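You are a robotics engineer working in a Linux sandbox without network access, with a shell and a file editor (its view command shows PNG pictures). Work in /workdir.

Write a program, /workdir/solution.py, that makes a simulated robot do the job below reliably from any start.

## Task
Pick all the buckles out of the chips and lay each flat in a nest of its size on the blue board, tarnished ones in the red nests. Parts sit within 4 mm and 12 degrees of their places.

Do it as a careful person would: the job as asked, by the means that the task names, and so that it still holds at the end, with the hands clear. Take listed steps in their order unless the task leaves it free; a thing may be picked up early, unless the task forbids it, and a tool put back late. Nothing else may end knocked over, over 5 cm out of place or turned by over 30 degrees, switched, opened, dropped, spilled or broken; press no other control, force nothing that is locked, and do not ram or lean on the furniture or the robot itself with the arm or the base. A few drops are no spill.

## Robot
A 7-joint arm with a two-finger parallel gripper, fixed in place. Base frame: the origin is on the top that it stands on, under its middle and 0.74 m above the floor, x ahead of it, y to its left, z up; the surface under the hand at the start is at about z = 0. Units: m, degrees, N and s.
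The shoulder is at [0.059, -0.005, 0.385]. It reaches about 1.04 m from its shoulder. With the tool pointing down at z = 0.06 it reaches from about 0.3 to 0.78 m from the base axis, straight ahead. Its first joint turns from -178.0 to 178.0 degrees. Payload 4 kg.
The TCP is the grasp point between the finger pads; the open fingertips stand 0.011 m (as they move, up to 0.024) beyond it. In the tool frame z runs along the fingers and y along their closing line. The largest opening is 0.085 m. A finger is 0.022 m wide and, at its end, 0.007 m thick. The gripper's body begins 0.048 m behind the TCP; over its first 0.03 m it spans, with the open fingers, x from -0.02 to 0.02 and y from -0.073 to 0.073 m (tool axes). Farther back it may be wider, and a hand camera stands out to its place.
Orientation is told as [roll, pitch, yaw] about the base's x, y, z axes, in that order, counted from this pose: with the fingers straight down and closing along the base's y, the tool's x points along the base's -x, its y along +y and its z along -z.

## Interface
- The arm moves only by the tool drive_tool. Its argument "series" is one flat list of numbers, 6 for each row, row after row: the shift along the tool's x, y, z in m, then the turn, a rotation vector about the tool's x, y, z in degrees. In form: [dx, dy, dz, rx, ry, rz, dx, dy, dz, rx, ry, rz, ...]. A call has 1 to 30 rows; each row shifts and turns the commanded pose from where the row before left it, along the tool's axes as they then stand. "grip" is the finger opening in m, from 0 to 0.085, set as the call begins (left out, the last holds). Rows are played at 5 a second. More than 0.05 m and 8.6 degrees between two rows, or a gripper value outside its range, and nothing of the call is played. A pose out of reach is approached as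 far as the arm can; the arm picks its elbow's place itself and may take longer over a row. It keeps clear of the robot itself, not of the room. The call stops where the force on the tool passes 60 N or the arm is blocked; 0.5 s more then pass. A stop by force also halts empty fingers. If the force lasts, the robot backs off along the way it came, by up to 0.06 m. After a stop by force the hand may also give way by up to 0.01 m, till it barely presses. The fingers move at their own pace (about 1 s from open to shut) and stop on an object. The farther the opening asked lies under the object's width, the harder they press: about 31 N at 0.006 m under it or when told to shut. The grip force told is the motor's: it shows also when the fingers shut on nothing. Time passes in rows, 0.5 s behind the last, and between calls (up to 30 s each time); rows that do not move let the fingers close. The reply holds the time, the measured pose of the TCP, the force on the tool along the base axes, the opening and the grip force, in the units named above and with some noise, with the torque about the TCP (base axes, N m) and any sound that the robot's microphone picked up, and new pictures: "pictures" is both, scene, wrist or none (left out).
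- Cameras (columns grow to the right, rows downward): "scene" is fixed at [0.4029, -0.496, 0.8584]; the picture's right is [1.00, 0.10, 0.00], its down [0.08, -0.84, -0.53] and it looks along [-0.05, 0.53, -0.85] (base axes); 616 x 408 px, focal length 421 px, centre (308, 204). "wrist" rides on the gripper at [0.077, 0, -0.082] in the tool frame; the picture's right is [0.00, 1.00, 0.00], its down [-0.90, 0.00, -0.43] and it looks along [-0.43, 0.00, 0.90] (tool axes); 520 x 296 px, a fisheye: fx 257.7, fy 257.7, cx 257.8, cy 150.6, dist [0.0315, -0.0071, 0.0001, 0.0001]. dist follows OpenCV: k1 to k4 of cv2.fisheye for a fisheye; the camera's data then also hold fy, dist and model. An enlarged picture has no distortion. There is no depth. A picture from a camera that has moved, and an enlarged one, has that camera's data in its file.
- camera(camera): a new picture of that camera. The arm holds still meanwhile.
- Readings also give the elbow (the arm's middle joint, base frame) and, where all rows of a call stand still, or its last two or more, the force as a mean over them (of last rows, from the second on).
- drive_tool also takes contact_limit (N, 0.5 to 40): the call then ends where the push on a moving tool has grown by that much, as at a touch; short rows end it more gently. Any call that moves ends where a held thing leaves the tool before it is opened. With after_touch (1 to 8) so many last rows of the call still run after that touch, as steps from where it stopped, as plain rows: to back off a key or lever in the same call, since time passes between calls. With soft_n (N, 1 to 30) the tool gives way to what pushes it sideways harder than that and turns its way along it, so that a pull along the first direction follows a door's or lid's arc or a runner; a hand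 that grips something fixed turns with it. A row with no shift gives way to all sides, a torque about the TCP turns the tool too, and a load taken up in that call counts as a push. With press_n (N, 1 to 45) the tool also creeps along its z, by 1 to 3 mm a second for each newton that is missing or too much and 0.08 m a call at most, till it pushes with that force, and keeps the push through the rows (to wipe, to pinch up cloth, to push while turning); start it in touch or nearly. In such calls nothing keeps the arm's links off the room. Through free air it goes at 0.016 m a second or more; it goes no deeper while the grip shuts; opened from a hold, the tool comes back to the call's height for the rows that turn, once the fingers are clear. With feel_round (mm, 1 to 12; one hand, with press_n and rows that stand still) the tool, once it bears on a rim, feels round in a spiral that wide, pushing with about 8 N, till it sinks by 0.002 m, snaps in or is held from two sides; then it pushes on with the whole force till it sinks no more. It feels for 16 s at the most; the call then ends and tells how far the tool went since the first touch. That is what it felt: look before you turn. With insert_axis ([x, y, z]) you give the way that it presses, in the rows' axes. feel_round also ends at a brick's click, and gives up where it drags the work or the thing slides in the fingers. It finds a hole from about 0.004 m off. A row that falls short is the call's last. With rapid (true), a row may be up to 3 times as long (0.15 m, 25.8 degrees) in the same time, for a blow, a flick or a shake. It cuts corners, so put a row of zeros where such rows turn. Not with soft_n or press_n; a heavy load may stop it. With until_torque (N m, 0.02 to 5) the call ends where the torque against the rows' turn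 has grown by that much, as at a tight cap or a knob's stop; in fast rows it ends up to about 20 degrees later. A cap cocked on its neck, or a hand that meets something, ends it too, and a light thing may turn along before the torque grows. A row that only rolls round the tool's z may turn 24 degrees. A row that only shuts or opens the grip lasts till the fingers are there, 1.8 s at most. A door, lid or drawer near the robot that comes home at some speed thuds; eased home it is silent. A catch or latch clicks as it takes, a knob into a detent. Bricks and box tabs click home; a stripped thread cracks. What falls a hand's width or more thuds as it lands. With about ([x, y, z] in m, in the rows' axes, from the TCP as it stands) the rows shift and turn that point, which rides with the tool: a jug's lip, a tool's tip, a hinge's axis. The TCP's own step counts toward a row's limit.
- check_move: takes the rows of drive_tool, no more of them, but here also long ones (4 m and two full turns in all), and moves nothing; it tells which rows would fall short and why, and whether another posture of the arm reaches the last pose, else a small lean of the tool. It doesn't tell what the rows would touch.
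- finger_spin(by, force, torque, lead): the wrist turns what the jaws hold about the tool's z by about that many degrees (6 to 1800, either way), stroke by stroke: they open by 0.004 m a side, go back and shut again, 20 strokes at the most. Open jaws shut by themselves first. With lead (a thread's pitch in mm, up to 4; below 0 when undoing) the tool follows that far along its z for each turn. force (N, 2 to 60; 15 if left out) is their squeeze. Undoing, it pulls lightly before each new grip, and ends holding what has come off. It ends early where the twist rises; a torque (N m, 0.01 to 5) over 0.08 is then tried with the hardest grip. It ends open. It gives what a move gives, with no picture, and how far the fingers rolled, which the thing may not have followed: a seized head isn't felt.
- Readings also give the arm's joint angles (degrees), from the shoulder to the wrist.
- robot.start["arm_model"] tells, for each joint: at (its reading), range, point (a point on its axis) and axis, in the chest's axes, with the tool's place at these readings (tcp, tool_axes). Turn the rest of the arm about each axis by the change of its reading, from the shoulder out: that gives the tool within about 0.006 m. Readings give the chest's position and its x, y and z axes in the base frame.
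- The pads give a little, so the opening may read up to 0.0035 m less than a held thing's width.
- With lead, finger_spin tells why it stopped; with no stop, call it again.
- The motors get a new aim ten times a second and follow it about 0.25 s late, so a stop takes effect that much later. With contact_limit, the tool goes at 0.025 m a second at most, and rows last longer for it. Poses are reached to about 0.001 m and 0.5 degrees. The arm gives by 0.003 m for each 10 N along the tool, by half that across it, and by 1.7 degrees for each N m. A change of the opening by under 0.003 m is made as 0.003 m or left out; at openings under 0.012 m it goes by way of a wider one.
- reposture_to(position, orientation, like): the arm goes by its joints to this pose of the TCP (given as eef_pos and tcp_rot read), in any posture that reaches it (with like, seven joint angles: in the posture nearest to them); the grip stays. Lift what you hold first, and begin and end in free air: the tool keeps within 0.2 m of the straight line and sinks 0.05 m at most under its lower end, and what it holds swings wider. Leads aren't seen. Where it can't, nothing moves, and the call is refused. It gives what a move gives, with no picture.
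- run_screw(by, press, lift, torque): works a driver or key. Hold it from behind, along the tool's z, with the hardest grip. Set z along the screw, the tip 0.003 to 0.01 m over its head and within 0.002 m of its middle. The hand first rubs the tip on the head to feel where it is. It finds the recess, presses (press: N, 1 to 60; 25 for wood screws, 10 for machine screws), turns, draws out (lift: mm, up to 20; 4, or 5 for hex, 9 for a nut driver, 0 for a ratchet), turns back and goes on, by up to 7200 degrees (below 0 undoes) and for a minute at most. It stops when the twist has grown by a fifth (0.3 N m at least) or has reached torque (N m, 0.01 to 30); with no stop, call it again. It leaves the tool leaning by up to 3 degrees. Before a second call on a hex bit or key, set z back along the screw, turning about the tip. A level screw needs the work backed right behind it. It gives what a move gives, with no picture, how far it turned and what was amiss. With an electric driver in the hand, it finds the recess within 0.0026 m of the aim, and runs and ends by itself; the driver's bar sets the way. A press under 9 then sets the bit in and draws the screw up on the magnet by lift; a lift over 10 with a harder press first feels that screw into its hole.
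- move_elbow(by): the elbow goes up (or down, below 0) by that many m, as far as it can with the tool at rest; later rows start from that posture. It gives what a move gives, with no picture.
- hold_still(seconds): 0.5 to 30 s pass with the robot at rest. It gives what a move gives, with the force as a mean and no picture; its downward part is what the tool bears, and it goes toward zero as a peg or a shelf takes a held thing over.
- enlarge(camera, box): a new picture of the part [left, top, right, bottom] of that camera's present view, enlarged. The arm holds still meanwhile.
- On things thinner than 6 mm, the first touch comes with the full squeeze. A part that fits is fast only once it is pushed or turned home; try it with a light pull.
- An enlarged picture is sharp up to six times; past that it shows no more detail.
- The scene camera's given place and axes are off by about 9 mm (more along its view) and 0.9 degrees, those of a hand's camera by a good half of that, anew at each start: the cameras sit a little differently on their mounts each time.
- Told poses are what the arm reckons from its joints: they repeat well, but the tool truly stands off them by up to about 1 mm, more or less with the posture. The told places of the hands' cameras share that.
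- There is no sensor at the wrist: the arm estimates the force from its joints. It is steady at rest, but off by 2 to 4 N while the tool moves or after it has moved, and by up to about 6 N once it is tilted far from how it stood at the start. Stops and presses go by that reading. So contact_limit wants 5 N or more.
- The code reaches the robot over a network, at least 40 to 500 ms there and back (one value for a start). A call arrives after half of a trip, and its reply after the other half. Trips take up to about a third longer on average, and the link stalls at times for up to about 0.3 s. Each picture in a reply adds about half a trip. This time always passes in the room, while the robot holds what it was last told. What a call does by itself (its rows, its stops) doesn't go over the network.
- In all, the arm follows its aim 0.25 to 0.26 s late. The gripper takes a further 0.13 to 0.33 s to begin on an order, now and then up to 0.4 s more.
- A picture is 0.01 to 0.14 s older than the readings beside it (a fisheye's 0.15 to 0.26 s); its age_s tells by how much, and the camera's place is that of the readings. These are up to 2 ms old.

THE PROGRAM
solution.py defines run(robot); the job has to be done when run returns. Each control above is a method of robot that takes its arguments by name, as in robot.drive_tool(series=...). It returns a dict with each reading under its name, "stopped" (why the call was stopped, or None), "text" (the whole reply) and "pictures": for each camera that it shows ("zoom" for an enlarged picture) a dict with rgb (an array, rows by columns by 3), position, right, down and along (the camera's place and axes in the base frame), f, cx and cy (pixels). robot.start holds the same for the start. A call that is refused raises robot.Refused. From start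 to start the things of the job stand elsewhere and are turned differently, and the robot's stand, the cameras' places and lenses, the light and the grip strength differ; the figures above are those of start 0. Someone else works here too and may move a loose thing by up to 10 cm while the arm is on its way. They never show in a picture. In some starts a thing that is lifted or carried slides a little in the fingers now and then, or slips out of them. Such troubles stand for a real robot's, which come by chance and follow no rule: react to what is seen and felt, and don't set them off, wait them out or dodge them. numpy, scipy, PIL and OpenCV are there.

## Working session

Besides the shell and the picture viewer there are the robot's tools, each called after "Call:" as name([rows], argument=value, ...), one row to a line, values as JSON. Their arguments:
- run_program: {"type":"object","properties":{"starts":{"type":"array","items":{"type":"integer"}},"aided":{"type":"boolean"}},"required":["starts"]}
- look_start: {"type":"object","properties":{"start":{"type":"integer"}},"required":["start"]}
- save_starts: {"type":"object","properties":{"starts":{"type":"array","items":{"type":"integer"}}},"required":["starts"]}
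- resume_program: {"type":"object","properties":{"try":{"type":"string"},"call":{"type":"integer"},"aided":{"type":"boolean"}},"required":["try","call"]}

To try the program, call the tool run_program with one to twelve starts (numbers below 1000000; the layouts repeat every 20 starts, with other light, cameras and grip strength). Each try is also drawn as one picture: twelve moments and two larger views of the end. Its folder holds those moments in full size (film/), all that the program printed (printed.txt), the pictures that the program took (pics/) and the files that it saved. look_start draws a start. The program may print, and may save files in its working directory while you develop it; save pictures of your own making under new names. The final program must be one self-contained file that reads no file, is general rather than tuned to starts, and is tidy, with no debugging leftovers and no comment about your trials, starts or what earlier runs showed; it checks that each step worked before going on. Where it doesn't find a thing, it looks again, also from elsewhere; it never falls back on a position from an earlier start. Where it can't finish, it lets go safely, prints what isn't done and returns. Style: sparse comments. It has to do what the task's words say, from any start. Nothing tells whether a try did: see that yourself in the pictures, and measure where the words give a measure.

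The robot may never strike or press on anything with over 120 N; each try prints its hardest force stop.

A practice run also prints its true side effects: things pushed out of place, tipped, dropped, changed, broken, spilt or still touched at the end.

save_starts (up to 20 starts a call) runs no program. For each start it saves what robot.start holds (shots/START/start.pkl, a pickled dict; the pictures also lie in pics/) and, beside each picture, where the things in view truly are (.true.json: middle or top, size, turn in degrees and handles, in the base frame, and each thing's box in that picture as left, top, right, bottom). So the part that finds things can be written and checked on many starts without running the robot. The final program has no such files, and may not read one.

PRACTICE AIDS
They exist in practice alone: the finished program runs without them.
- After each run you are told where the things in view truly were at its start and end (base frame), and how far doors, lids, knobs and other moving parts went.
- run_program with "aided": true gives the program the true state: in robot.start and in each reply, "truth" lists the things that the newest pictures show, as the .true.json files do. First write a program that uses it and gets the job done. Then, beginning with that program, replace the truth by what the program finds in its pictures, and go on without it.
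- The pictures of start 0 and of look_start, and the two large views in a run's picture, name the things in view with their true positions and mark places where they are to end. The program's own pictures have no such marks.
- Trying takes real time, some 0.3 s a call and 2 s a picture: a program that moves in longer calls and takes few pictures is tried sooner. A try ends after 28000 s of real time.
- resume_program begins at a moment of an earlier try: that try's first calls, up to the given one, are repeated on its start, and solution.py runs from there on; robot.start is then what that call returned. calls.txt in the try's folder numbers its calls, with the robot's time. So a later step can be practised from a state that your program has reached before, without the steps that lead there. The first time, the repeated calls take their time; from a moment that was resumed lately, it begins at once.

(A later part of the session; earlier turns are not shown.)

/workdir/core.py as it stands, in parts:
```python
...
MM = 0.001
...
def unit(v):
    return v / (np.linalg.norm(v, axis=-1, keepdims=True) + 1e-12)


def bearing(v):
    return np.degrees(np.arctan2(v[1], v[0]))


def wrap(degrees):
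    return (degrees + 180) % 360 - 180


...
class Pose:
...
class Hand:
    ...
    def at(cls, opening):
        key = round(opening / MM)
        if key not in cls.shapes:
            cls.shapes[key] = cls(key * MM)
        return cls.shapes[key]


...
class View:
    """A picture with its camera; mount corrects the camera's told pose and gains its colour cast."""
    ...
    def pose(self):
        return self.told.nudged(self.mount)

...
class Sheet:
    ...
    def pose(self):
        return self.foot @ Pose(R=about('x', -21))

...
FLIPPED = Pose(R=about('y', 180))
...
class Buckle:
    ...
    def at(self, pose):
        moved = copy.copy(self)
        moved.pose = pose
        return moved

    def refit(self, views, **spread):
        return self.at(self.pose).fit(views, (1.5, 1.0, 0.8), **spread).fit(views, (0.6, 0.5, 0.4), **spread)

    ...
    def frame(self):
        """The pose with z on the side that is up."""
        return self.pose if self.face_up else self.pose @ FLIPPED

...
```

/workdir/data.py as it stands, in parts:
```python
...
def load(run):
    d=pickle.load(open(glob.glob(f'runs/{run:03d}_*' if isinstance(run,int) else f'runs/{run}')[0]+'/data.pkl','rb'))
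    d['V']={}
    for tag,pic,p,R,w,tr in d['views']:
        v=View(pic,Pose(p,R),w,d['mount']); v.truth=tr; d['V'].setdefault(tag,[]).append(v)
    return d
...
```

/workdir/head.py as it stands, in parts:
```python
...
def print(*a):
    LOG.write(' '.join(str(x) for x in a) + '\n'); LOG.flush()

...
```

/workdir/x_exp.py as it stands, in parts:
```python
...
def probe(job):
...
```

```bash
cd /workdir && sed -n 331,600p src/h_job.py; cat x_exp.py; cat x_hard.py
```

```text
        self.loose.append(arm.held.at(pose))
        arm.held = None
        arm.grip(arm.opening + PLAY)
        arm.back_out()

    def set_down(self):
        """Lays the held buckle on the table, face up if it can be, and turned for the grip that it needs next."""
        arm, room, held = self.arm, self.room, self.arm.held
        nest = self.target(held.kind)
        next_grip = nest.grips[0][1] if nest else Grip(held.size, 90, 0, 0, SIZES[held.size][2] / 2)
        for side in (Pose(), FLIPPED):
            hold = held.pose @ side
            excess = np.clip(flat_lean(hold), -48, 62) - flat_lean(hold)
            if abs(excess) < 78:
                break
            next_grip = Grip(held.size, 90, 62, 0, SIZES[held.size][2] / 2)
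        tipped = Pose(hold.p, about('y', -excess) @ hold.R)
        options = []
        for (x, y), yaw in itertools.product(STATIONS, range(0, 360, 15)):
            lying = Pose(room.board.pose((x, y, SIZES[held.size][2] / 2)), about('z', yaw))
            tool, regrip = lying @ tipped.inverse(), lying @ next_grip.tool
            if (all(apart(other.pose.p, lying.p) > 0.07 for other in self.loose) and within_reach(tool)
                    and room.admits(regrip, next_grip.width + 0.03)):
                span = np.linalg.norm(wrist_of(regrip) - SHOULDER)
                cost = (abs(winding(tool) - arm.wound) / 150 + abs(winding(regrip) - winding(tool)) / 150
                        + abs(span - 0.45) / 0.1 + 5 * (not 25 < winding(regrip) < 345)
                        + 5 * (apart(arm.tip, lying.p) < 0.06))
                options.append((cost, len(options), lying, tool))
        hand = Hand.at(arm.opening + PLAY)
        for _, _, lying, tool in sorted(options)[:60:3]:
            points = np.vstack([tool(hand.soles), tool(held.pose(held.shape.rim)), tool(hand.body) - 0.005 * UP])
            tool = tool.shifted((room.rise(points) + 0.5 * MM) * UP)
            hover = tool.shifted(0.035 * UP)
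            if room.admits(tool, arm.opening + PLAY) and arm.travel(hover, [tool]):
                note('  set down', 'excess', round(excess), 'flat lean', round(flat_lean(hold)))  # DEV
                arm.way_back = [hover]
                arm.insist(arm.move(tool.shifted(0.006 * UP), 0.012))
                arm.move(tool, 0.002, rest=2, contact_limit=8)
                self.release(lying @ side)
                return
        raise Setback('no place to lay it down')

    def shove(self, buckle, nest, lying):
        """Pushes a buckle that lies short of its nest toward it with the shut fingers."""
        arm, room = self.arm, self.room
        if not (lying.p[1] > 1.5 * MM and abs(lying.p[0]) < 0.008 and abs(lying.yaw) < 30 and lying.tilt < 40
                and lying.p[2] > 1.5 * MM):
            return False
        seat, half = room.board.pose @ nest.seat, SIZES[nest.size][1] / 2
        steer = np.clip(half * np.radians(lying.yaw) + lying.p[0], -0.005, 0.005)
        contact, tail = lying((steer, half, 0)), lying(buckle.shape.rim)[:, 1].max()
        for spare in (0.5 * MM, 1.5 * MM, 2.5 * MM):
            last = max(half + spare, tail - 0.016)
            start, end = seat((contact[0], tail + 0.005, 0)), seat((steer, last, 0))
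            for free, far, first, final in itertools.islice(shove_ways(room, start, end), 6):
                if arm.travel(free, [far, first, final], grip=0):
                    note('  shove', round(tail / MM, 1), 'to', round(last / MM, 1), 'lean', np.degrees(np.linalg.norm(lean_and_heading(free.R)[0])).round(), 'skew', round(wrap(lean_and_heading(free.R)[1] - seat.yaw - 90)), 'gap', round(room.body_gap(final, 0) / MM, 1))  # DEV
                    buckle.pose = seat @ Pose((0, last - half, 0))
                    arm.way_back = [far, free]
                    arm.insist(arm.move_through([far, first], rest=1))
                    arm.way_back = [first, far, free]
                    arm.settle(first)
                    arm.move(final, 0.002, rest=2, contact_limit=8)
                    arm.back_out()
                    return True
        return False

    # -------- keeping order

    def put_back(self):
        """Lets go of whatever the fingers hold low over a free part of the tray."""
        arm, tray = self.arm, self.room.tray.pose
        spots = [tray((x, y, CHIP_TOP)) for x in np.linspace(-0.11, 0.11, 5) for y in (-0.07, 0, 0.07)]
        spots.sort(key=lambda spot: (any(apart(spot, b.pose.p) < 0.06 for b in self.loose), apart(spot, arm.tip)))
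        below = arm.held.pose(arm.held.shape.rim)[:, 2].max() if arm.held else 0
        for spot, turn_by in itertools.product(spots[:4], (0, 90, -90)):
            height = max(below, fingertip(arm.opening)) + 0.01
            if arm.travel(Pose(spot + height * UP, aimed(lean_and_heading(arm.pose.R)[1] + turn_by))):
                break
        held, arm.held = arm.held, None
        if held:
            held.clean = False
            self.loose.append(held.at((arm.pose @ held.pose).at_height(CHIP_TOP)))
        arm.grip(arm.opening + 0.02)
        arm.move(arm.pose.shifted(0.03 * UP))

    def return_chip(self, chip):
        arm, room = self.arm, self.room
        near = stray_chips(arm.look_at(chip.p, 0.16, 0.045), chip.p, 0.035, self.loose)
        for chip, turn_by in itertools.product(sorted(near, key=lambda c: apart(c.p, chip.p))[:1], (0, 180, 90, 270)):
            tool = Pose(chip.at_height(fingertip(0.01) + 0.7 * MM).p, aimed(chip.yaw + turn_by))
            hover = tool.shifted(0.04 * UP)
            if room.rise(tool(Hand.at(0.03).tips)) < 0 and room.admits(tool, 0.03) and arm.travel(hover, [tool], 0.03):
                arm.way_back = [hover]
                arm.move(tool, 0.005, rest=2, contact_limit=10)
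                arm.grip(0.003)
                note('  chip', (chip.p / MM).round(), 'width', round(arm.opening / MM, 1))  # DEV
                arm.back_out()
                if arm.opening > 0.004:
                    self.put_back()
                return

    def tidy(self):
        """Puts chips that came along with a buckle back in the tray; tells whether none is left."""
        self.littered = False
        for x in (0.33, 0.52):
            centre = self.room.board.pose((x, -0.25, 0))
            for _ in range(10):
                chips = stray_chips(self.arm.look_at(centre, 0.32, 0.15), centre, 0.14, self.loose)
                note('TIDY', [(c.p / MM).round() for c in chips])  # DEV
                if not chips:
                    break
                for chip in chips:
                    self.attempt(self.return_chip, chip)
            else:
                return False
        return True

    def recover(self):
        """Gets the hand empty and into free air."""
        arm = self.arm
        place, lost = arm.tip, arm.lost
        if lost:
            arm.held = None
        arm.way_back, way = [], arm.way_back
        if way:
            arm.move_through(way, 0.006, contact_limit=15)
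        if arm.held:
            self.put_back()
        elif lost:
            self.scan_round(place)

    def attempt(self, step, *arguments):
        try:
            self.arm.straighten()
            return step(*arguments)
        except Setback as setback:
            note('SETBACK', str(setback)[:100])  # DEV
        for _ in range(3):
            try:
                return self.recover()
            except Setback as setback:
                note('SETBACK again', str(setback)[:100])  # DEV

    def work(self):
        while self.open_nests():
            buckles = [buckle for buckle in self.loose if buckle.tries < MOST_TRIES]
            if not buckles or self.steps > MOST_STEPS:
                return
            self.steps += 1
            buckle = min(buckles, key=lambda b: (b.tries // 6, self.room.tray.holds(b.pose.p), b.misses,
                                                 KINDS.index(b.kind), -b.score))
            if self.littered and not self.on_table(buckle):
                self.attempt(self.tidy)
            note('HANDLE', buckle, 'open', len(self.open_nests()))  # DEV
            self.attempt(self.handle, buckle)

    def recheck(self):
        """Looks at every seated buckle once more."""
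        self.loose = [buckle for buckle in self.loose if not self.room.tray.holds(buckle.pose.p)]
        for nest in self.room.board.nests:
            buckle, nest.buckle = nest.buckle, None
            buckle.tries = 0
            self.loose.append(buckle)
            self.attempt(self.handle, buckle)
        self.work()

    def retire(self):
        arm = self.arm
        if arm.held:
            arm.held = None
            arm.grip(arm.opening + PLAY)
        heading = lean_and_heading(arm.pose.R)[1]
        if not any(arm.travel(Pose(self.room.tray.pose((0, -0.05, 0.25)), aimed(heading + turn_by)), grip=WIDE_OPEN)
                   for turn_by in (0, 90, -90)):
            arm.move(arm.pose.shifted(0.05 * UP), contact_limit=10)

    def run(self):
        try:
            self.find_kit()
        except Setback as setback:
            print(f'Nothing was done: {setback}.')
            return
        for round_number in range(6):
            self.attempt(self.look_for_buckles, round_number)
            self.work()
            if not self.open_nests():
                self.recheck()
            if not self.open_nests():
                break
        tidy = self.attempt(self.tidy)
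        self.attempt(self.retire)
        if self.open_nests():
            print('Not done: no buckle is seated in these nests:', ', '.join(nest.kind for nest in self.open_nests()))
        if not tidy:
            print('Not done: chips may still lie on the table.')


def run(robot):
    Job(robot).run()
LIMIT = 1100
import pickle
def probe(job):
    arm, room = job.arm, job.room
    out = []
    for i in (0, 1):
        nest = room.board.nests[i]; seat = room.board.pose @ nest.seat
        for free, far, first, final in itertools.islice(shove_ways(room, seat((0, 0.05, 0)), seat((0, 0.04, 0))), 0, 30, 3):
            if arm.travel(free, [far], grip=0): break
        tips = Hand.at(0).tips
        for skew, lean in itertools.product(range(-60, 61, 10), (45, 50, 55, 58, 61, 64, 67)):
            R = aimed(room.board.pose.yaw + 90 + skew, lean); points = tips @ R.T; lowest = points[:, 2].min()
            d = -seat.R[:, 1]; low = points[points[:, 2] < lowest + 1.5 * MM]; lead = low[low @ d > (low @ d).max() - 0.6 * MM].mean(0)
            poses = [Pose(seat((0, y, 0)) * (1, 1, 0) - (lead[0], lead[1], lowest - WALL_TOP - 0.5 * MM), R) for y in np.arange(0.06, 0.0139, -0.002)]
            gaps = [room.body_gap(p, 0) for p in poses]
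            if gaps[0] < 0.002 or gaps[15] < 0.0 or not within_reach(poses[-1]): continue
            path = between(arm.pose, poses[0], 1, 20)[-6:-1] + poses
            r = arm.robot.check_move(series=sum(rows_along(arm.pose, path), []))
            out.append((i, skew, lean, len(path) - len(poses), [(p.p, p.R) for p in poses], gaps, r.get('would fall short')))
            note('probe', i, skew, lean)
            pickle.dump(out, open('probe.pkl', 'wb'))
def keep(job, out, tag, view):
    out.append((tag, job.arm.shot['pictures']['zoom'], view.tool.p, view.tool.R, view.opening, job.arm.shot.get('truth'), job.arm.mount.copy(), job.arm.gains))
    pickle.dump(out, open('views.pkl', 'wb'))
def updown(job):
    arm, room = job.arm, job.room
    job.survey_tray(); out = []
    for kind in ('small', 'tarnished', 'medium', 'large'):
        b = max((b for b in job.loose if b.kind == kind and room.tray.holds(b.pose.p)), key=lambda b: b.score, default=None)
        if b is None: continue
        try:
            for flip in (0, 1):
                c, views = job.inspect(b); job.loose.remove(b); job.loose.append(c)
                if flip: c.pose = c.pose @ FLIPPED; c.clean = True
                job.pick(c, views); job.set_down(); b = job.loose[-1]
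                c, views = job.inspect(b); keep(job, out, (kind, flip, 'top', c.pose.p, c.pose.R), views[-1])
                for h, slant in ((0, 35), (0, 50), (0, 62), (90, 50), (180, 50)):
                    v = arm.look_at(c.pose.p, 0.15, 0.75 * SIZES[c.size][1] + 0.012, c.frame.yaw + h, slant)
                    keep(job, out, (kind, flip, (h, slant), c.pose.p, c.pose.R), v)
                b.pose = c.frame
        except Setback as s:
            note('SETBACK', s); job.recover()
def chips(job):
    arm, room = job.arm, job.room
    out = []
    centre = room.board.pose((0.42, -0.26, 0))
    for k, (x, y) in enumerate(((-0.145, 0.1), (0.04, 0.1), (0.14, 0.0), (-0.04, 0.05))):
        tool = Pose(room.tray.pose((x, y, 0.027)), aimed(room.tray.pose.yaw - 90))
        if not arm.travel(tool.shifted(0.04 * UP), grip=0.04): continue
        arm.move(tool, 0.004, contact_limit=15); arm.grip(0.016); arm.move(tool.shifted(0.04 * UP))
        arm.travel(Pose(room.board.pose((0.35 + 0.05 * k, -0.24 - 0.04 * (k % 2), 0.04)), tool.R)); arm.grip(0.05)
    tried = 0
    for _ in range(30):
        found = stray_chips(arm.look_at(centre, 0.32, 0.15), centre, 0.14)
        note('FOUND', len(found))
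        if not found: break
        chip = max(found, key=lambda c: min([apart(c.p, o.p) for o in found if o is not c] + [1]))
        v = arm.look_at(chip.p, 0.16, 0.045); keep(job, out, ('chip', chip.p), v)
        near = sorted(stray_chips(v, chip.p, 0.035), key=lambda c: apart(c.p, chip.p))
        if not near: continue
        chip = near[0]
        for turn_by in (0, 180):
            tool = Pose(chip.at_height(fingertip(0.01) + 1.2 * MM).p, aimed(chip.yaw + turn_by))
            if arm.travel(tool.shifted(0.03 * UP), [tool], 0.024): break
        arm.move(tool, 0.005, rest=2, contact_limit=10)
        log = []
        for w in (0.0155, 0.0122, 0.009, 0.006, 0.003):
            arm.grip(w); log.append((round(arm.opening / MM, 1), arm.reply['grip_force']))
            if arm.reply['grip_force'] > 3: break
        st = arm.move(tool.shifted(0.04 * UP), 0.01, rest=2)
        keep(job, out, ('lifted', chip.p), arm.close_view(arm.tip, 0.03))
        note('CHIP', len(out), log, 'lifted', arm.opening, arm.reply['grip_force'], (st or '')[:40])
        if arm.reply['grip_force'] > 1.5: job.attempt(job.put_back)
def run(robot):
    job = Job(robot); job.find_kit(); p = job.room.board.pose.p
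    if abs(p[1] - 0.1987) < 0.01 and p[0] > 0.22: chips(job)
    elif abs(p[1] - 0.1987) < 0.01 or p[0] < 0.1: probe(job)
    else: updown(job)
LIMIT = 1900
def run(robot):
    job = Job(robot); job.find_kit(); room = job.room
    hard = [i for i in range(8) if nest_grips(room, room.board.nests[i]) and room.board.nests[i].grips[0][0] > 5]
    keep = set(hard) | {i + 4 for i in hard if i < 4 and room.board.nests[i].grips[0][0] > 10}
    note('KEEP', keep)
    for i, nest in enumerate(room.board.nests):
        if i not in keep: nest.buckle = Buckle(nest.size, room.board.pose @ nest.seat)
    job.survey_tray()
    job.loose = [b for b in job.loose if b.score > 0.4 and job.open_nests(b.kind)]
    job.work()
    job.retire()
    print('open', [room.board.nests.index(n) for n in job.open_nests()])
```

```bash
cd /workdir && python3 build.py core && cat > t31.py <<'EOF'
from core import *
import pickle, sys
for run in ('016_start49','016_start43'):
    out = pickle.load(open(f'runs/{run}/probe.pkl','rb'))
    print(run, len(out))
    for i, skew, lean, n, poses, gaps, short in out:
        print(i, skew, lean, n, 'gap', np.round(np.array(gaps)[[0,10,15,20,22,23]]/MM,1), str(short)[:110])
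EOF
python3 t31.py
```

```text
016_start49 49
0 0 58 0 gap [ 17.5   9.2   0.4  -6.7  -9.5 -10.9] None
0 0 61 0 gap [15.3 12.   2.4 -4.7 -7.5 -8.9] None
0 0 64 0 gap [ 9.5  9.5  4.8 -2.8 -5.6 -7. ] None
0 0 67 0 gap [ 3.6  3.6  3.6 -1.1 -4.  -5.4] None
0 10 50 0 gap [ 21.7  10.8   1.3  -5.8  -8.6 -10. ] None
0 10 55 0 gap [19.1 15.8  6.1 -1.6 -4.4 -5.8] None
0 10 58 0 gap [17.5 17.5  9.   0.8 -2.  -3.4] None
0 10 61 0 gap [15.3 15.3 11.8  3.1  0.3 -1.1] None
0 10 64 0 gap [9.5 9.5 9.5 5.4 2.5 1.1] None
0 10 67 0 gap [3.6 3.6 3.6 3.6 3.6 2.9] None
0 20 45 0 gap [24.2 15.1  7.6  0.5 -2.3 -3.7] None
0 20 50 0 gap [21.7 18.4 11.4  4.6  2.3  1.1] None
0 20 55 0 gap [19.1 19.1 14.7  8.   5.5  4.4] None
0 20 58 0 gap [17.5 17.5 16.7 10.   7.5  6.3] None
0 20 61 0 gap [15.3 15.3 15.3 12.   9.5  8.4] None
0 20 64 0 gap [9.5 9.5 9.5 9.5 9.5 9.5] None
0 20 67 0 gap [3.6 3.6 3.6 3.6 3.6 3.6] None
0 30 45 1 gap [24.2 19.8 12.8  5.8  3.   1.8] None
0 30 50 1 gap [21.7 21.4 16.3  9.4  6.6  5.3] None
0 30 55 1 gap [19.1 19.1 18.4 12.9 10.2  8.9] None
0 30 58 1 gap [17.5 17.5 17.5 15.  12.3 11. ] None
0 30 61 1 gap [15.6 15.6 15.6 15.6 14.5 13.2] None
0 30 64 1 gap [10. 10. 10. 10. 10. 10.] None
0 30 67 1 gap [4.9 4.9 4.9 4.9 4.9 4.9] None
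0 40 45 2 gap [24.2 21.6 16.6 10.7  7.9  6.5] None
0 40 50 2 gap [21.7 21.7 18.4 13.9 11.6 10.2] None
0 40 55 2 gap [16.3 16.3 16.3 15.9 14.4 13.5] None
0 40 58 2 gap [9.7 9.7 9.7 9.7 9.7 9.7] None
0 40 61 2 gap [3.3 3.3 3.3 3.3 3.3 3.3] None
0 50 45 2 gap [11.6 11.6 11.6 11.6  9.3  7.9] None
1 -60 50 5 gap [16.3  2.8  0.2 -4.8 -7.6 -9. ] row 22, 23, 24, 25, 26, 27, 28, 29 (row 22: the arm would meet the robot's body; short by 0.004 m and 0.0 degr
1 -60 55 5 gap [18.4  6.3  3.1 -1.  -2.6 -4.1] row 25, 26, 27, 28, 29 (row 25: the arm would meet the robot's body; short by 0.004 m and 0.0 degrees; no clea
1 -60 58 5 gap [17.5  8.5  4.   0.2  0.2 -1.2] row 27, 28, 29 (row 27: the arm would meet the robot's body; short by 0.004 m and 0.0 degrees; no clear postur
1 -60 61 5 gap [15.3 10.6  5.5  2.   1.5  1.5] row 28, 29 (row 28: the arm would meet the robot's body; short by 0.004 m and 0.0 degrees; no clear posture re
1 -60 64 5 gap [9.5 9.5 7.4 4.4 2.9 2.9] None
1 -60 67 5 gap [3.6 3.6 3.6 3.6 3.6 3.6] None
1 -50 50 4 gap [17.1  5.4  1.9 -2.7 -2.7 -2.7] row 23, 24, 25, 26, 27, 28 (row 23: the arm would meet the robot's body; short by 0.004 m and 0.0 degrees; no 
1 -50 55 4 gap [18.5  8.7  3.2 -0.2 -1.  -1. ] row 26, 27, 28 (row 26: the arm would meet the robot's body; short by 0.005 m and 0.0 degrees; no clear postur
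1 -50 58 4 gap [17.5 10.9  5.   2.   0.2  0.2] row 27, 28 (row 27: the arm would meet the robot's body; short by 0.004 m and 0.0 degrees; no clear posture re
1 -50 61 4 gap [15.3 13.2  7.1  4.5  2.   1.5] None
1 -50 64 5 gap [9.5 9.5 9.3 6.  4.6 3.6] None
1 -50 67 5 gap [3.6 3.6 3.6 3.6 3.6 3.6] None
1 -40 50 4 gap [16.2  4.2  1.9 -2.7 -2.7 -3.7] row 21, 22, 23, 24, 25, 26, 27, 28 (row 21: the arm would meet the robot's body; short by 0.004 m and 0.0 degr
1 -40 55 4 gap [18.   7.9  3.1 -1.  -1.  -1. ] row 24, 25, 26, 27, 28 (row 24: the arm would meet the robot's body; short by 0.004 m and 0.0 degrees; no clea
1 -40 58 4 gap [7.2 9.7 4.4 0.8 0.2 0.2] row 27, 28 (row 27: the arm would meet the robot's body; short by 0.005 m and 0.0 degrees; no clear posture re
1 20 67 0 gap [ 3.6  3.6  1.6 -3.1 -5.9 -6.1] None
1 30 67 1 gap [ 3.6  3.6  1.6 -3.8 -6.1 -6.1] None
1 40 67 1 gap [ 3.6  3.6  1.6 -3.1 -5.9 -6.1] row 19, 20, 21, 22, 23, 24, 25 (row 19: the arm would meet the robot's body; short by 0.005 m and 0.0 degrees;
1 50 67 2 gap [ 3.6  3.2  0.8 -6.1 -6.1 -6.1] row 19, 20, 21, 22, 23, 24, 25, 26 (row 19: the arm would meet the robot's body; short by 0.004 m and 0.0 degr
016_start43 16
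0 0 55 0 gap [19.1  7.4  2.6 -1.6 -5.1 -5.1] None
0 0 58 0 gap [17.5  9.6  3.9  0.2 -3.1 -3.6] None
0 0 61 0 gap [15.3 11.8  5.   1.5 -0.8 -2. ] None
0 0 64 0 gap [ 9.5  9.5  6.6  2.9  1.5 -0.3] None
0 0 67 0 gap [3.6 3.6 3.6 3.6 3.6 2.2] None
0 10 58 0 gap [17.5  7.3  2.1 -2.  -5.2 -5.9] row 22, 23, 24 (row 22: the arm would meet the robot's body; short by 0.004 m and 0.0 degrees; no clear postur
0 10 61 0 gap [15.3  9.5  4.5  0.4 -2.4 -4.4] row 23, 24 (row 23: the arm would meet the robot's body; short by 0.005 m and 0.0 degrees; no clear posture re
0 10 64 0 gap [ 9.5  9.5  6.   2.6 -0.3 -1.7] row 24 (row 24: the arm would meet the robot's body; short by 0.004 m and 0.0 degrees; no clear posture reache
0 10 67 0 gap [3.6 3.6 3.6 3.6 1.7 0.8] None
0 20 61 1 gap [15.3  7.1  1.7 -5.1 -8.2 -8.6] row 22, 23, 24, 25 (row 22: the arm would meet the robot's body; short by 0.004 m and 0.0 degrees; no clear po
0 20 64 1 gap [ 9.5  9.1  4.1 -2.6 -6.6 -7.3] row 23, 24, 25 (row 23: the arm would meet the robot's body; short by 0.003 m and 0.0 degrees; no clear postur
0 20 67 1 gap [ 3.6  3.6  3.6 -0.2 -4.2 -6.1] None
0 30 67 2 gap [ 4.9  4.9  0.6 -5.6 -6.1 -6.1] row 23, 24, 25, 26 (row 23: the arm would meet the robot's body; short by 0.004 m and 0.0 degrees; no clear po
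1 20 61 0 gap [ 15.3   7.2   1.9  -7.4 -10.5 -10.5] None
1 20 64 0 gap [ 9.5  9.3  4.3 -4.9 -8.3 -8.3] None
1 20 67 0 gap [ 3.6  3.6  3.6 -2.5 -6.1 -6.1] None
```

```bash
cd /workdir && ls runs | tail -20; grep -n -B8 -A3 "check:" runs/015_start49/log.txt | cut -c1-260 | head -90
```

```text
009_start38
010_start24
011_start24
011_start28
012_start24
013_start24
014_start20
014_start23
014_start29
014_start36
015_start40
015_start43
015_start44
015_start46
015_start49
016_start41
016_start42
016_start43
016_start45
016_start49
247- 422     at [0.0491 0.231  0.0496] [-1.7, 38.6, 94.6] h 360 q [ 69  69 -39 108  40  63 140] F [1.2, -2.4, 3.8] w 0.0371 25.2 
248- 422   release off [-0.1 -0.2 -0.2]
249- 423     at [0.049  0.231  0.0495] [-1.7, 38.6, 94.6] h 360 q [ 69  69 -39 108  40  63 140] F [1.3, -2.6, 3.5] w 0.0432 0.0 
250- 424     at [0.0464 0.2561 0.0926] [-1.7, 38.5, 94.6] h 360 q [ 68  65 -43 105  36  70 143] F [1.0, -0.7, 2.7] w 0.0432 0.1 
251- 424 HANDLE <small [ 50.4 226.3  20. ] yaw -45.1 tilt 0.0 s 0.79 c 0.00 b 0.00> open 3
252- 425     at [0.0556 0.2859 0.0612] [0.4, 25.7, 85.3] h 356 q [ 62  62 -41 111  41  53 136] F [0.8, -2.0, 1.0] w 0.0853 0.0 
253- 426   seen <small [ 50.1 225.2  26.3] yaw -44.8 tilt 3.4 s 0.92 c 0.00 b 0.00> | true smal [ 51. 225.  26.] yaw -45.0 tilt 2
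254- 426   by nest [-108.  -94.] [ 0.1 22.8  6. ] 0.3 3.4 | TRUE [ 1.3 22.6  6. ] yaw 0 tilt 2 z [0.023, 0.029]
255: 427     check: row 7 (row 7: the arm would meet the robot's body; short by 0.006 m and 6.0 degrees; another posture of the arm reaches the last pose)
256: 427     check: row 8 (row 8: the arm would meet the robot's body; short by 0.005 m and 6.0 degrees; another posture of the arm reaches the last pose)
257: 428     check: row 28, 29, 30 (row 28: the arm would meet the robot's body; short by 0.002 m and 13.0 degrees; another posture of the arm reaches the last pose)
258: 429     check: row 28, 29, 30 (row 28: the arm would meet the robot's body; short by 0.003 m and 10.0 degrees; another posture of the arm reaches the last pose)
259: 429     check: row 8 (row 8: the arm would meet the robot's body; short by 0.006 m and 5.0 degrees; another posture of the arm reaches the last pose)
260: 429     check: row 8 (row 8: the arm would meet the robot's body; short by 0.006 m and 4.0 degrees; another posture of the arm reaches the last pose)
261: 430     check: row 28, 29, 30 (row 28: the arm would meet the robot's body; short by 0.002 m and 12.0 degrees; another posture of the arm reaches the last pose)
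262: 431     check: row 28, 29, 30 (row 28: the arm would meet the robot's body; short by 0.003 m and 8.0 degrees; another posture of the arm reaches the last pose)
263: 431     check: row 7 (row 7: the arm would meet the robot's body; short by 0.007 m and 6.0 degrees; another posture of the arm reaches the last pose)
264: 431     check: row 8 (row 8: the arm would meet the robot's body; short by 0.007 m and 4.0 degrees; another posture of the arm reaches the last pose)
265: 432     check: row 28, 29, 30 (row 28: the arm would meet the robot's body; short by 0.002 m and 14.0 degrees; another posture of the arm reaches the last pose)
266: 433     check: row 28, 29, 30 (row 28: the arm would meet the robot's body; short by 0.002 m and 12.0 degrees; another posture of the arm reaches the last pose)
267: 433     check: row 8 (row 8: the arm would meet the robot's body; short by 0.006 m and 6.0 degrees; another posture of the arm reaches the last pose)
268: 433     check: row 9 (row 9: the arm would meet the robot's body; short by 0.015 m and 4.0 degrees; another posture of the arm reaches the last pose)
269: 434     check: row 28, 29, 30 (row 28: the arm would meet the robot's body; short by 0.002 m and 13.0 degrees; another posture of the arm reaches the last pose)
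270: 435     check: row 28, 29, 30 (row 28: the arm would meet the robot's body; short by 0.002 m and 10.0 degrees; another posture of the arm reaches the last pose)
271: 435     check: row 8 (row 8: the arm would meet the robot's body; short by 0.007 m and 7.0 degrees; another posture of the arm reaches the last pose)
272: 436     check: row 9 (row 9: the arm would meet the robot's body; short by 0.008 m and 6.0 degrees; another posture of the arm reaches the last pose)
273: 436     check: row 27, 28, 29, 30 (row 27: the arm would meet the robot's body; short by 0.001 m and 5.0 degrees; another posture of the arm reaches the last pose)
274: 437     check: row 28, 29, 30 (row 28: the arm would meet the robot's body; short by 0.01 m and 8.0 degrees; another posture of the arm reaches the last pose)
275: 438     check: row 6 (row 6: the arm would meet the robot's body; short by 0.005 m and 4.0 degrees; another posture of the arm reaches the last pose)
276: 438     check: row 6 (row 6: the arm would meet the robot's body; short by 0.006 m and 2.0 degrees; another posture of the arm reaches the last pose)
277: 439     check: row 28, 29, 30 (row 28: the arm would meet the robot's body; short by 0.001 m and 9.0 degrees; another posture of the arm reaches the last pose)
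278: 439     check: row 28, 29, 30 (row 28: the arm would meet the robot's body; short by 0.002 m and 8.0 degrees; another posture of the arm reaches the last pose)
279: 440     check: row 7 (row 7: the arm would meet the robot's body; short by 0.006 m and 6.0 degrees; another posture of the arm reaches the last pose)
280: 440     check: row 8 (row 8: the arm would meet the robot's body; short by 0.009 m and 4.0 degrees; another posture of the arm reaches the last pose)
281: 441     check: row 28, 29, 30 (row 28: the arm would meet the robot's body; short by 0.002 m and 13.0 degrees; another posture of the arm reaches the last pose)
282: 442     check: row 28, 29, 30 (row 28: the arm would meet the robot's body; short by 0.004 m and 11.0 degrees; another posture of the arm reaches the last pose)
283: 442     check: row 8 (row 8: the arm would meet the robot's body; short by 0.006 m and 5.0 degrees; another posture of the arm reaches the last pose)
284: 442     check: row 8 (row 8: the arm would meet the robot's body; short by 0.005 m and 4.0 degrees; another posture of the arm reaches the last pose)
285: 443     check: row 28, 29, 30 (row 28: the arm would meet the robot's body; short by 0.002 m and 12.0 degrees; another posture of the arm reaches the last pose)
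286: 444     check: row 28, 29, 30 (row 28: the arm would meet the robot's body; short by 0.002 m and 11.0 degrees; another posture of the arm reaches the last pose)
287: 444     check: row 7 (row 7: the arm would meet the robot's body; short by 0.007 m and 6.0 degrees; another posture of the arm reaches the last pose)
288: 444     check: row 8 (row 8: the arm would meet the robot's body; short by 0.007 m and 4.0 degrees; another posture of the arm reaches the last pose)
289: 445     check: row 28, 29, 30 (row 28: the arm would meet the robot's body; short by 0.002 m and 14.0 degrees; another posture of the arm reaches the last pose)
290: 446     check: row 28, 29, 30 (row 28: the arm would meet the robot's body; short by 0.003 m and 12.0 degrees; another posture of the arm reaches the last pose)
291: 446     check: row 8 (row 8: the arm would meet the robot's body; short by 0.006 m and 6.0 degrees; another posture of the arm reaches the last pose)
292: 447     check: row 8 (row 8: the arm would meet the robot's body; short by 0.008 m and 6.0 degrees; another posture of the arm reaches the last pose)
293: 448     check: row 28, 29, 30 (row 28: the arm would meet the robot's body; short by 0.002 m and 13.0 degrees; another posture of the arm reaches the last pose)
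294: 449     check: row 28, 29, 30 (row 28: the arm would meet the robot's body; short by 0.002 m and 11.0 degrees; another posture of the arm reaches the last pose)
295: 449     check: row 8 (row 8: the arm would meet the robot's body; short by 0.007 m and 7.0 degrees; another posture of the arm reaches the last pose)
296: 449     check: row 7, 8 (row 7: the arm would meet the robot's body; short by 0.004 m and 3.0 degrees; another posture of the arm reaches the last pose)
297: 450     check: row 27, 28, 29, 30 (row 27: the arm would meet the robot's body; short by 0.001 m and 5.0 degrees; another posture of the arm reaches the last pose)
298: 451     check: row 27, 28, 29, 30 (row 27: the arm would meet the robot's body; short by 0.001 m and 4.0 degrees; another posture of the arm reaches the last pose)
299: 451     check: row 6 (row 6: the arm would meet the robot's body; short by 0.005 m and 4.0 degrees; another posture of the arm reaches the last pose)
300: 451     check: row 7 (row 7: the arm would meet the robot's body; short by 0.005 m and 3.0 degrees; another posture of the arm reaches the last pose)
301: 452     check: row 28, 29, 30 (row 28: the arm would meet the robot's body; short by 0.001 m and 9.0 degrees; another posture of the arm reaches the last pose)
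302: 453     check: row 28, 29, 30 (row 28: the arm would meet the robot's body; short by 0.001 m and 9.0 degrees; another posture of the arm reaches the last pose)
303: 454     check: row 7 (row 7: the arm would meet the robot's body; short by 0.006 m and 6.0 degrees; another posture of the arm reaches the last pose)
304: 454     check: row 7, 8 (row 7: the arm would meet the robot's body; short by 0.003 m and 2.0 degrees; another posture of the arm reaches the last pose)
305: 455     check: row 28, 29, 30 (row 28: the arm would meet the robot's body; short by 0.002 m and 13.0 degrees; another posture of the arm reaches the last pose)
306: 456     check: row 28, 29, 30 (row 28: the arm would meet the robot's body; short by 0.002 m and 13.0 degrees; another posture of the arm reaches the last pose)
307: 456     check: row 8 (row 8: the arm would meet the robot's body; short by 0.006 m and 5.0 degrees; another posture of the arm reaches the last pose)
308: 456     check: row 7, 8 (row 7: the arm would meet the robot's body; short by 0.005 m and 4.0 degrees; another posture of the arm reaches the last pose)
309: 459     check: row 28, 29, 30 (row 28: the arm would meet the robot's body; short by 0.002 m and 12.0 degrees; another posture of the arm reaches the last pose)
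310: 459     check: row 28, 29, 30 (row 28: the arm would meet the robot's body; short by 0.002 m and 12.0 degrees; another posture of the arm reaches the last pose)
311: 460     check: row 7 (row 7: the arm would meet the robot's body; short by 0.007 m and 6.0 degrees; another posture of the arm reaches the last pose)
312: 460     check: row 8 (row 8: the arm would meet the robot's body; short by 0.007 m and 2.0 degrees; another posture of the arm reaches the last pose)
313: 461     check: row 28, 29, 30 (row 28: the arm would meet the robot's body; short by 0.002 m and 14.0 degrees; another posture of the arm reaches the last pose)
314: 461     check: row 28, 29, 30 (row 28: the arm would meet the robot's body; short by 0.002 m and 13.0 degrees; another posture of the arm reaches the last pose)
315: 462     check: row 8 (row 8: the arm would meet the robot's body; short by 0.006 m and 6.0 degrees; another posture of the arm reaches the last pose)
316: 462     check: row 8 (row 8: the arm would meet the robot's body; short by 0.007 m and 2.0 degrees; another posture of the arm reaches the last pose)
317: 463     check: row 28, 29, 30 (row 28: the arm would meet the robot's body; short by 0.002 m and 13.0 degrees; another posture of the arm reaches the last pose)
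318: 463     check: row 28, 29, 30 (row 28: the arm would meet the robot's body; short by 0.003 m and 9.0 degrees; another posture of the arm reaches the last pose)
319: 464     check: row 8 (row 8: the arm would meet the robot's body; short by 0.007 m and 7.0 degrees; another posture of the arm reaches the last pose)
320: 464     check: row 8, 9 (row 8: the arm would meet the robot's body; short by 0.007 m and 6.0 degrees; another posture of the arm reaches the last pose)
321: 465     check: row 27, 28, 29, 30 (row 27: the arm would meet the robot's body; short by 0.001 m and 5.0 degrees; another posture of the arm reaches the last pose)
322: 466     check: row 28, 29, 30 (row 28: the arm would meet the robot's body; short by 0.003 m and 17.0 degrees; another posture of the arm reaches the last pose)
323: 466     check: row 6 (row 6: the arm would meet the robot's body; short by 0.005 m and 4.0 degrees; another posture of the arm reaches the last pose)
324: 466     check: row 6 (row 6: the arm would meet the robot's body; short by 0.005 m and 3.0 degrees; another posture of the arm reaches the last pose)
325: 467     check: row 28, 29, 30 (row 28: the arm would meet the robot's body; short by 0.001 m and 9.0 degrees; another posture of the arm reaches the last pose)
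326: 469     check: row 17, 18, 19, 20, 21, 22, 23, 24, 25, 26, 27, 28, 29, 30 (row 17: the arm would meet the robot's body; short by 0.001 m and 7.0 degrees; another posture of th
327- 469 SETBACK no grip in reach
328- 469 HANDLE <small [ 50.1 225.2  26.3] yaw -44.8 tilt 3.4 s 0.92 c 0.00 b 0.00> open 3
329- 471     at [0.0691 0.2823 0.1147] [-20.3, 2.5, -4.7] h 270 q [ 71  44 -21 117  16  42  73] F [0.5, -0.9, 0.2] w 0.0853 0.0 
330- 473     at [0.0534 0.244  0.136 ] [-7.6, -12.3, -92.8] h 183 q [ 82  33  -1 132 -13  29  16] F [0.0, -0.4, 2.6] w 0.0853 0.1 
331- 474     at [0.0488 0.2248 0.1283] [0.0, -14.5, -149.7] h 132 q [ 82  32   6 140 -38  22 -10] F [0.7, -2.8, 2.0] w 0.0853 0.1 
332- 475   seen <small [ 51.2 225.9  27.5] yaw -45.1 tilt 3.6 s 0.89 c 0.00 b 0.00> | true smal [ 51. 225.  26.] yaw -45.0 tilt 2
333- 475   by nest [-108.  -94.] [ 0.4 23.7  7. ] -0.0 3.6 | TRUE [ 1.3 22.6  6. ] yaw 0 tilt 2 z [0.023, 0.029]
334: 477     check: row 8, 9, 10, 11, 12, 13, 14, 15, 16, 17, 18, 19, 20, 21, 22, 23, 24, 25, 26, 27, 28, 29, 30 (row 8: the arm would meet the robot's body; short by 0.001 m and 5
335: 478     check: row 24, 25, 26, 27, 28, 29, 30 (row 24: the arm would meet the robot's body; short by 0.001 m and 4.0 degrees; another posture of the arm reaches the last pose)
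336: 478     check: row 22, 23 (row 22: the arm would meet the robot's body; short by 0.003 m and 7.0 degrees; another posture of the arm reaches the last pose)
```

```bash
cd /workdir && cat > t32.py <<'EOF'
from core import *
import pickle, sys
for run in ('016_start45','016_start42'):
    out = pickle.load(open(f'runs/{run}/views.pkl','rb'))
    print(run, len(out))
    top = None
    for tag, pic, p, R, opening, truth, mount, gains in out:
        v = View(pic, Pose(p, R), opening, mount, gains)
        kind, flip, what, bp, bR = tag
        size = 'small' if kind == 'tarnished' else kind
        b = Buckle(size, Pose(bp, bR))
        k = min(truth, key=lambda k: np.linalg.norm(np.array(k['centre']) - bp))
        if what == 'top': top = v
        slant = np.degrees(np.arccos(unit(v.pose.p - bp)[2])); az = wrap(bearing(bp - v.pose.p) - b.frame.yaw)
        res = []
        for views in ([top, v], [v]):
            up, down = (b.at(pose).refit(views) for pose in (b.frame, b.frame @ FLIPPED))
            res += [up.score, down.score]
        print(kind, flip, what, 'slant', round(slant), 'az', round(az), 'tilt', k['tilt'], np.round(res, 2), 'diff', np.round([res[0]-res[1], res[2]-res[3]], 2))
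EOF
python3 t32.py
```

```text
016_start45 48
small 0 top slant 3 az 132 tilt 0 [0.87 0.85 0.87 0.85] diff [0.03 0.03]
small 0 (0, 35) slant 37 az -28 tilt 0 [0.85 0.6  0.85 0.52] diff [0.26 0.33]
small 0 (0, 50) slant 52 az -28 tilt 0 [0.8  0.47 0.74 0.23] diff [0.33 0.5 ]
small 0 (0, 62) slant 64 az -44 tilt 0 [0.77 0.55 0.63 0.22] diff [0.22 0.41]
small 0 (90, 50) slant 52 az 107 tilt 0 [0.78 0.59 0.73 0.49] diff [0.19 0.23]
small 0 (180, 50) slant 52 az -178 tilt 0 [0.77 0.63 0.68 0.44] diff [0.14 0.24]
small 1 top slant 21 az 147 tilt 180 [-0.41 -0.41 -0.41 -0.41] diff [0. 0.]
small 1 (0, 35) slant 37 az 2 tilt 180 [-0.41 -0.41 -0.41 -0.41] diff [0. 0.]
small 1 (0, 50) slant 52 az 2 tilt 180 [-0.41 -0.42 -0.42 -0.41] diff [ 0. -0.]
small 1 (0, 62) slant 64 az 1 tilt 180 [-0.41 -0.41 -0.41 -0.41] diff [0. 0.]
small 1 (90, 50) slant 52 az 91 tilt 180 [-0.41 -0.41 -0.41 -0.42] diff [0. 0.]
small 1 (180, 50) slant 52 az -148 tilt 180 [-0.41 -0.41 -0.42 -0.42] diff [0. 0.]
tarnished 0 top slant 2 az -155 tilt 0 [0.61 0.53 0.61 0.5 ] diff [0.08 0.11]
tarnished 0 (0, 35) slant 37 az 2 tilt 0 [0.59 0.46 0.69 0.5 ] diff [0.13 0.19]
tarnished 0 (0, 50) slant 52 az 2 tilt 0 [0.57 0.41 0.65 0.4 ] diff [0.16 0.25]
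tarnished 0 (0, 62) slant 64 az 17 tilt 0 [0.47 0.36 0.63 0.23] diff [0.11 0.4 ]
tarnished 0 (90, 50) slant 52 az 92 tilt 0 [0.56 0.38 0.52 0.3 ] diff [0.18 0.22]
tarnished 0 (180, 50) slant 52 az -178 tilt 0 [0.47 0.35 0.46 0.24] diff [0.12 0.22]
tarnished 1 top slant 28 az 93 tilt 180 [0.46 0.43 0.46 0.43] diff [0.04 0.04]
tarnished 1 (0, 35) slant 37 az 2 tilt 180 [0.25 0.22 0.15 0.07] diff [0.03 0.07]
tarnished 1 (0, 50) slant 52 az 1 tilt 180 [ 0.19  0.14 -0.01 -0.11] diff [0.04 0.1 ]
tarnished 1 (0, 62) slant 53 az 1 tilt 180 [ 0.18  0.15 -0.01 -0.08] diff [0.02 0.07]
tarnished 1 (90, 50) slant 52 az 32 tilt 180 [0.24 0.17 0.08 0.05] diff [0.07 0.03]
tarnished 1 (180, 50) slant 52 az -178 tilt 180 [0.19 0.13 0.25 0.21] diff [0.07 0.05]
medium 0 top slant 2 az 139 tilt 18 [0.81 0.72 0.81 0.72] diff [0.09 0.09]
medium 0 (0, 35) slant 37 az 2 tilt 17 [0.62 0.49 0.47 0.32] diff [0.13 0.15]
medium 0 (0, 50) slant 52 az 1 tilt 17 [0.52 0.4  0.3  0.1 ] diff [0.12 0.2 ]
medium 0 (0, 62) slant 63 az 2 tilt 17 [ 0.43  0.32  0.11 -0.04] diff [0.11 0.14]
medium 0 (90, 50) slant 52 az 91 tilt 17 [0.68 0.51 0.67 0.39] diff [0.17 0.29]
medium 0 (180, 50) slant 52 az -179 tilt 17 [0.81 0.63 0.83 0.65] diff [0.19 0.18]
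medium 1 top slant 5 az 117 tilt 180 [0.87 0.86 0.87 0.86] diff [0. 0.]
medium 1 (0, 35) slant 37 az -43 tilt 180 [0.7  0.74 0.6  0.75] diff [-0.04 -0.15]
medium 1 (0, 50) slant 52 az -13 tilt 180 [0.68 0.8  0.53 0.83] diff [-0.13 -0.3 ]
medium 1 (0, 62) slant 64 az -13 tilt 180 [0.67 0.72 0.48 0.69] diff [-0.05 -0.21]
medium 1 (90, 50) slant 52 az 152 tilt 180 [0.62 0.75 0.44 0.7 ] diff [-0.13 -0.27]
medium 1 (180, 50) slant 52 az -179 tilt 180 [0.64 0.79 0.56 0.76] diff [-0.15 -0.21]
large 0 top slant 2 az 140 tilt 7 [0.84 0.73 0.84 0.73] diff [0.12 0.12]
large 0 (0, 35) slant 37 az 2 tilt 7 [0.8  0.6  0.81 0.49] diff [0.2  0.32]
large 0 (0, 50) slant 52 az 2 tilt 7 [0.73 0.49 0.72 0.36] diff [0.24 0.36]
large 0 (0, 62) slant 64 az 1 tilt 7 [0.65 0.43 0.6  0.26] diff [0.22 0.34]
large 0 (90, 50) slant 52 az 92 tilt 7 [0.6  0.4  0.51 0.2 ] diff [0.21 0.31]
large 0 (180, 50) slant 52 az -178 tilt 7 [0.74 0.51 0.66 0.38] diff [0.23 0.28]
large 1 top slant 19 az 158 tilt 180 [0.44 0.25 0.44 0.26] diff [0.19 0.19]
large 1 (0, 35) slant 37 az 3 tilt 180 [0.27 0.16 0.18 0.18] diff [0.1 0. ]
large 1 (0, 50) slant 52 az 2 tilt 180 [0.25 0.13 0.17 0.14] diff [0.12 0.03]
large 1 (0, 62) slant 64 az -14 tilt 180 [ 0.13  0.01  0.15 -0.07] diff [0.11 0.22]
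large 1 (90, 50) slant 52 az 92 tilt 180 [0.21 0.12 0.17 0.14] diff [0.09 0.03]
large 1 (180, 50) slant 52 az -178 tilt 180 [0.2  0.07 0.05 0.05] diff [0.13 0.01]
016_start42 36
small 0 top slant 1 az -148 tilt 0 [0.92 0.92 0.92 0.92] diff [0.01 0.01]
small 0 (0, 35) slant 35 az 2 tilt 0 [0.86 0.7  0.83 0.62] diff [0.16 0.21]
small 0 (0, 50) slant 49 az 1 tilt 0 [0.81 0.7  0.74 0.53] diff [0.12 0.21]
small 0 (0, 62) slant 62 az -14 tilt 0 [0.67 0.54 0.53 0.32] diff [0.12 0.21]
small 0 (90, 50) slant 49 az 91 tilt 0 [0.84 0.64 0.76 0.39] diff [0.2  0.38]
small 0 (180, 50) slant 49 az -149 tilt 0 [0.83 0.68 0.74 0.47] diff [0.15 0.27]
small 1 top slant 19 az -34 tilt 0 [-0.42 -0.42 -0.42 -0.42] diff [-0. -0.]
small 1 (0, 35) slant 34 az 2 tilt 0 [-0.42 -0.42 -0.42 -0.42] diff [-0. -0.]
small 1 (0, 50) slant 50 az -29 tilt 0 [-0.42 -0.42 -0.42 -0.42] diff [-0.  0.]
small 1 (0, 62) slant 61 az 46 tilt 0 [-0.42 -0.42 -0.42 -0.42] diff [-0. -0.]
small 1 (90, 50) slant 49 az 91 tilt 0 [-0.42 -0.42 -0.42 -0.42] diff [ 0. -0.]
small 1 (180, 50) slant 49 az -179 tilt 0 [-0.42 -0.42 -0.42 -0.42] diff [0. 0.]
tarnished 0 top slant 1 az -150 tilt 0 [0.63 0.55 0.63 0.54] diff [0.08 0.09]
tarnished 0 (0, 35) slant 34 az -28 tilt 0 [0.47 0.41 0.69 0.49] diff [0.06 0.2 ]
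tarnished 0 (0, 50) slant 49 az -43 tilt 0 [0.65 0.49 0.71 0.46] diff [0.16 0.25]
tarnished 0 (0, 62) slant 52 az -44 tilt 0 [0.6  0.47 0.72 0.45] diff [0.13 0.27]
tarnished 0 (90, 50) slant 49 az 91 tilt 0 [0.61 0.48 0.64 0.49] diff [0.13 0.15]
tarnished 0 (180, 50) slant 49 az -178 tilt 0 [0.55 0.41 0.5  0.29] diff [0.14 0.21]
tarnished 1 top slant 6 az -132 tilt 180 [-0.08 -0.09 -0.08 -0.11] diff [0.02 0.03]
tarnished 1 (0, 35) slant 35 az 2 tilt 180 [-0.15 -0.13 -0.11 -0.1 ] diff [-0.02 -0.01]
tarnished 1 (0, 50) slant 49 az 2 tilt 180 [-0.13 -0.15 -0.11 -0.15] diff [0.02 0.05]
tarnished 1 (0, 62) slant 61 az 1 tilt 180 [-0.15 -0.14 -0.1  -0.15] diff [-0.01  0.05]
tarnished 1 (90, 50) slant 49 az 91 tilt 180 [-0.06 -0.09 -0.05  0.14] diff [ 0.03 -0.19]
tarnished 1 (180, 50) slant 50 az 107 tilt 180 [-0.08 -0.08 -0.04  0.02] diff [-0.   -0.06]
large 0 top slant 2 az -158 tilt 0 [0.89 0.85 0.89 0.85] diff [0.04 0.04]
large 0 (0, 35) slant 34 az 17 tilt 0 [0.85 0.61 0.85 0.47] diff [0.24 0.38]
large 0 (0, 50) slant 49 az 16 tilt 0 [0.8  0.55 0.75 0.43] diff [0.25 0.32]
large 0 (0, 62) slant 61 az 16 tilt 0 [0.78 0.53 0.71 0.29] diff [0.25 0.42]
large 0 (90, 50) slant 49 az 91 tilt 0 [0.77 0.59 0.7  0.44] diff [0.18 0.26]
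large 0 (180, 50) slant 49 az -178 tilt 0 [0.77 0.6  0.71 0.44] diff [0.17 0.27]
large 1 top slant 5 az 81 tilt 180 [0.88 0.86 0.88 0.86] diff [0.02 0.02]
large 1 (0, 35) slant 34 az 2 tilt 180 [0.69 0.77 0.6  0.83] diff [-0.08 -0.23]
large 1 (0, 50) slant 50 az 2 tilt 180 [0.65 0.75 0.55 0.79] diff [-0.1  -0.24]
large 1 (0, 62) slant 61 az 1 tilt 180 [0.63 0.68 0.39 0.65] diff [-0.05 -0.26]
large 1 (90, 50) slant 49 az 91 tilt 180 [0.67 0.78 0.53 0.78] diff [-0.11 -0.26]
large 1 (180, 50) slant 49 az 166 tilt 180 [0.67 0.79 0.6  0.85] diff [-0.11 -0.25]
```

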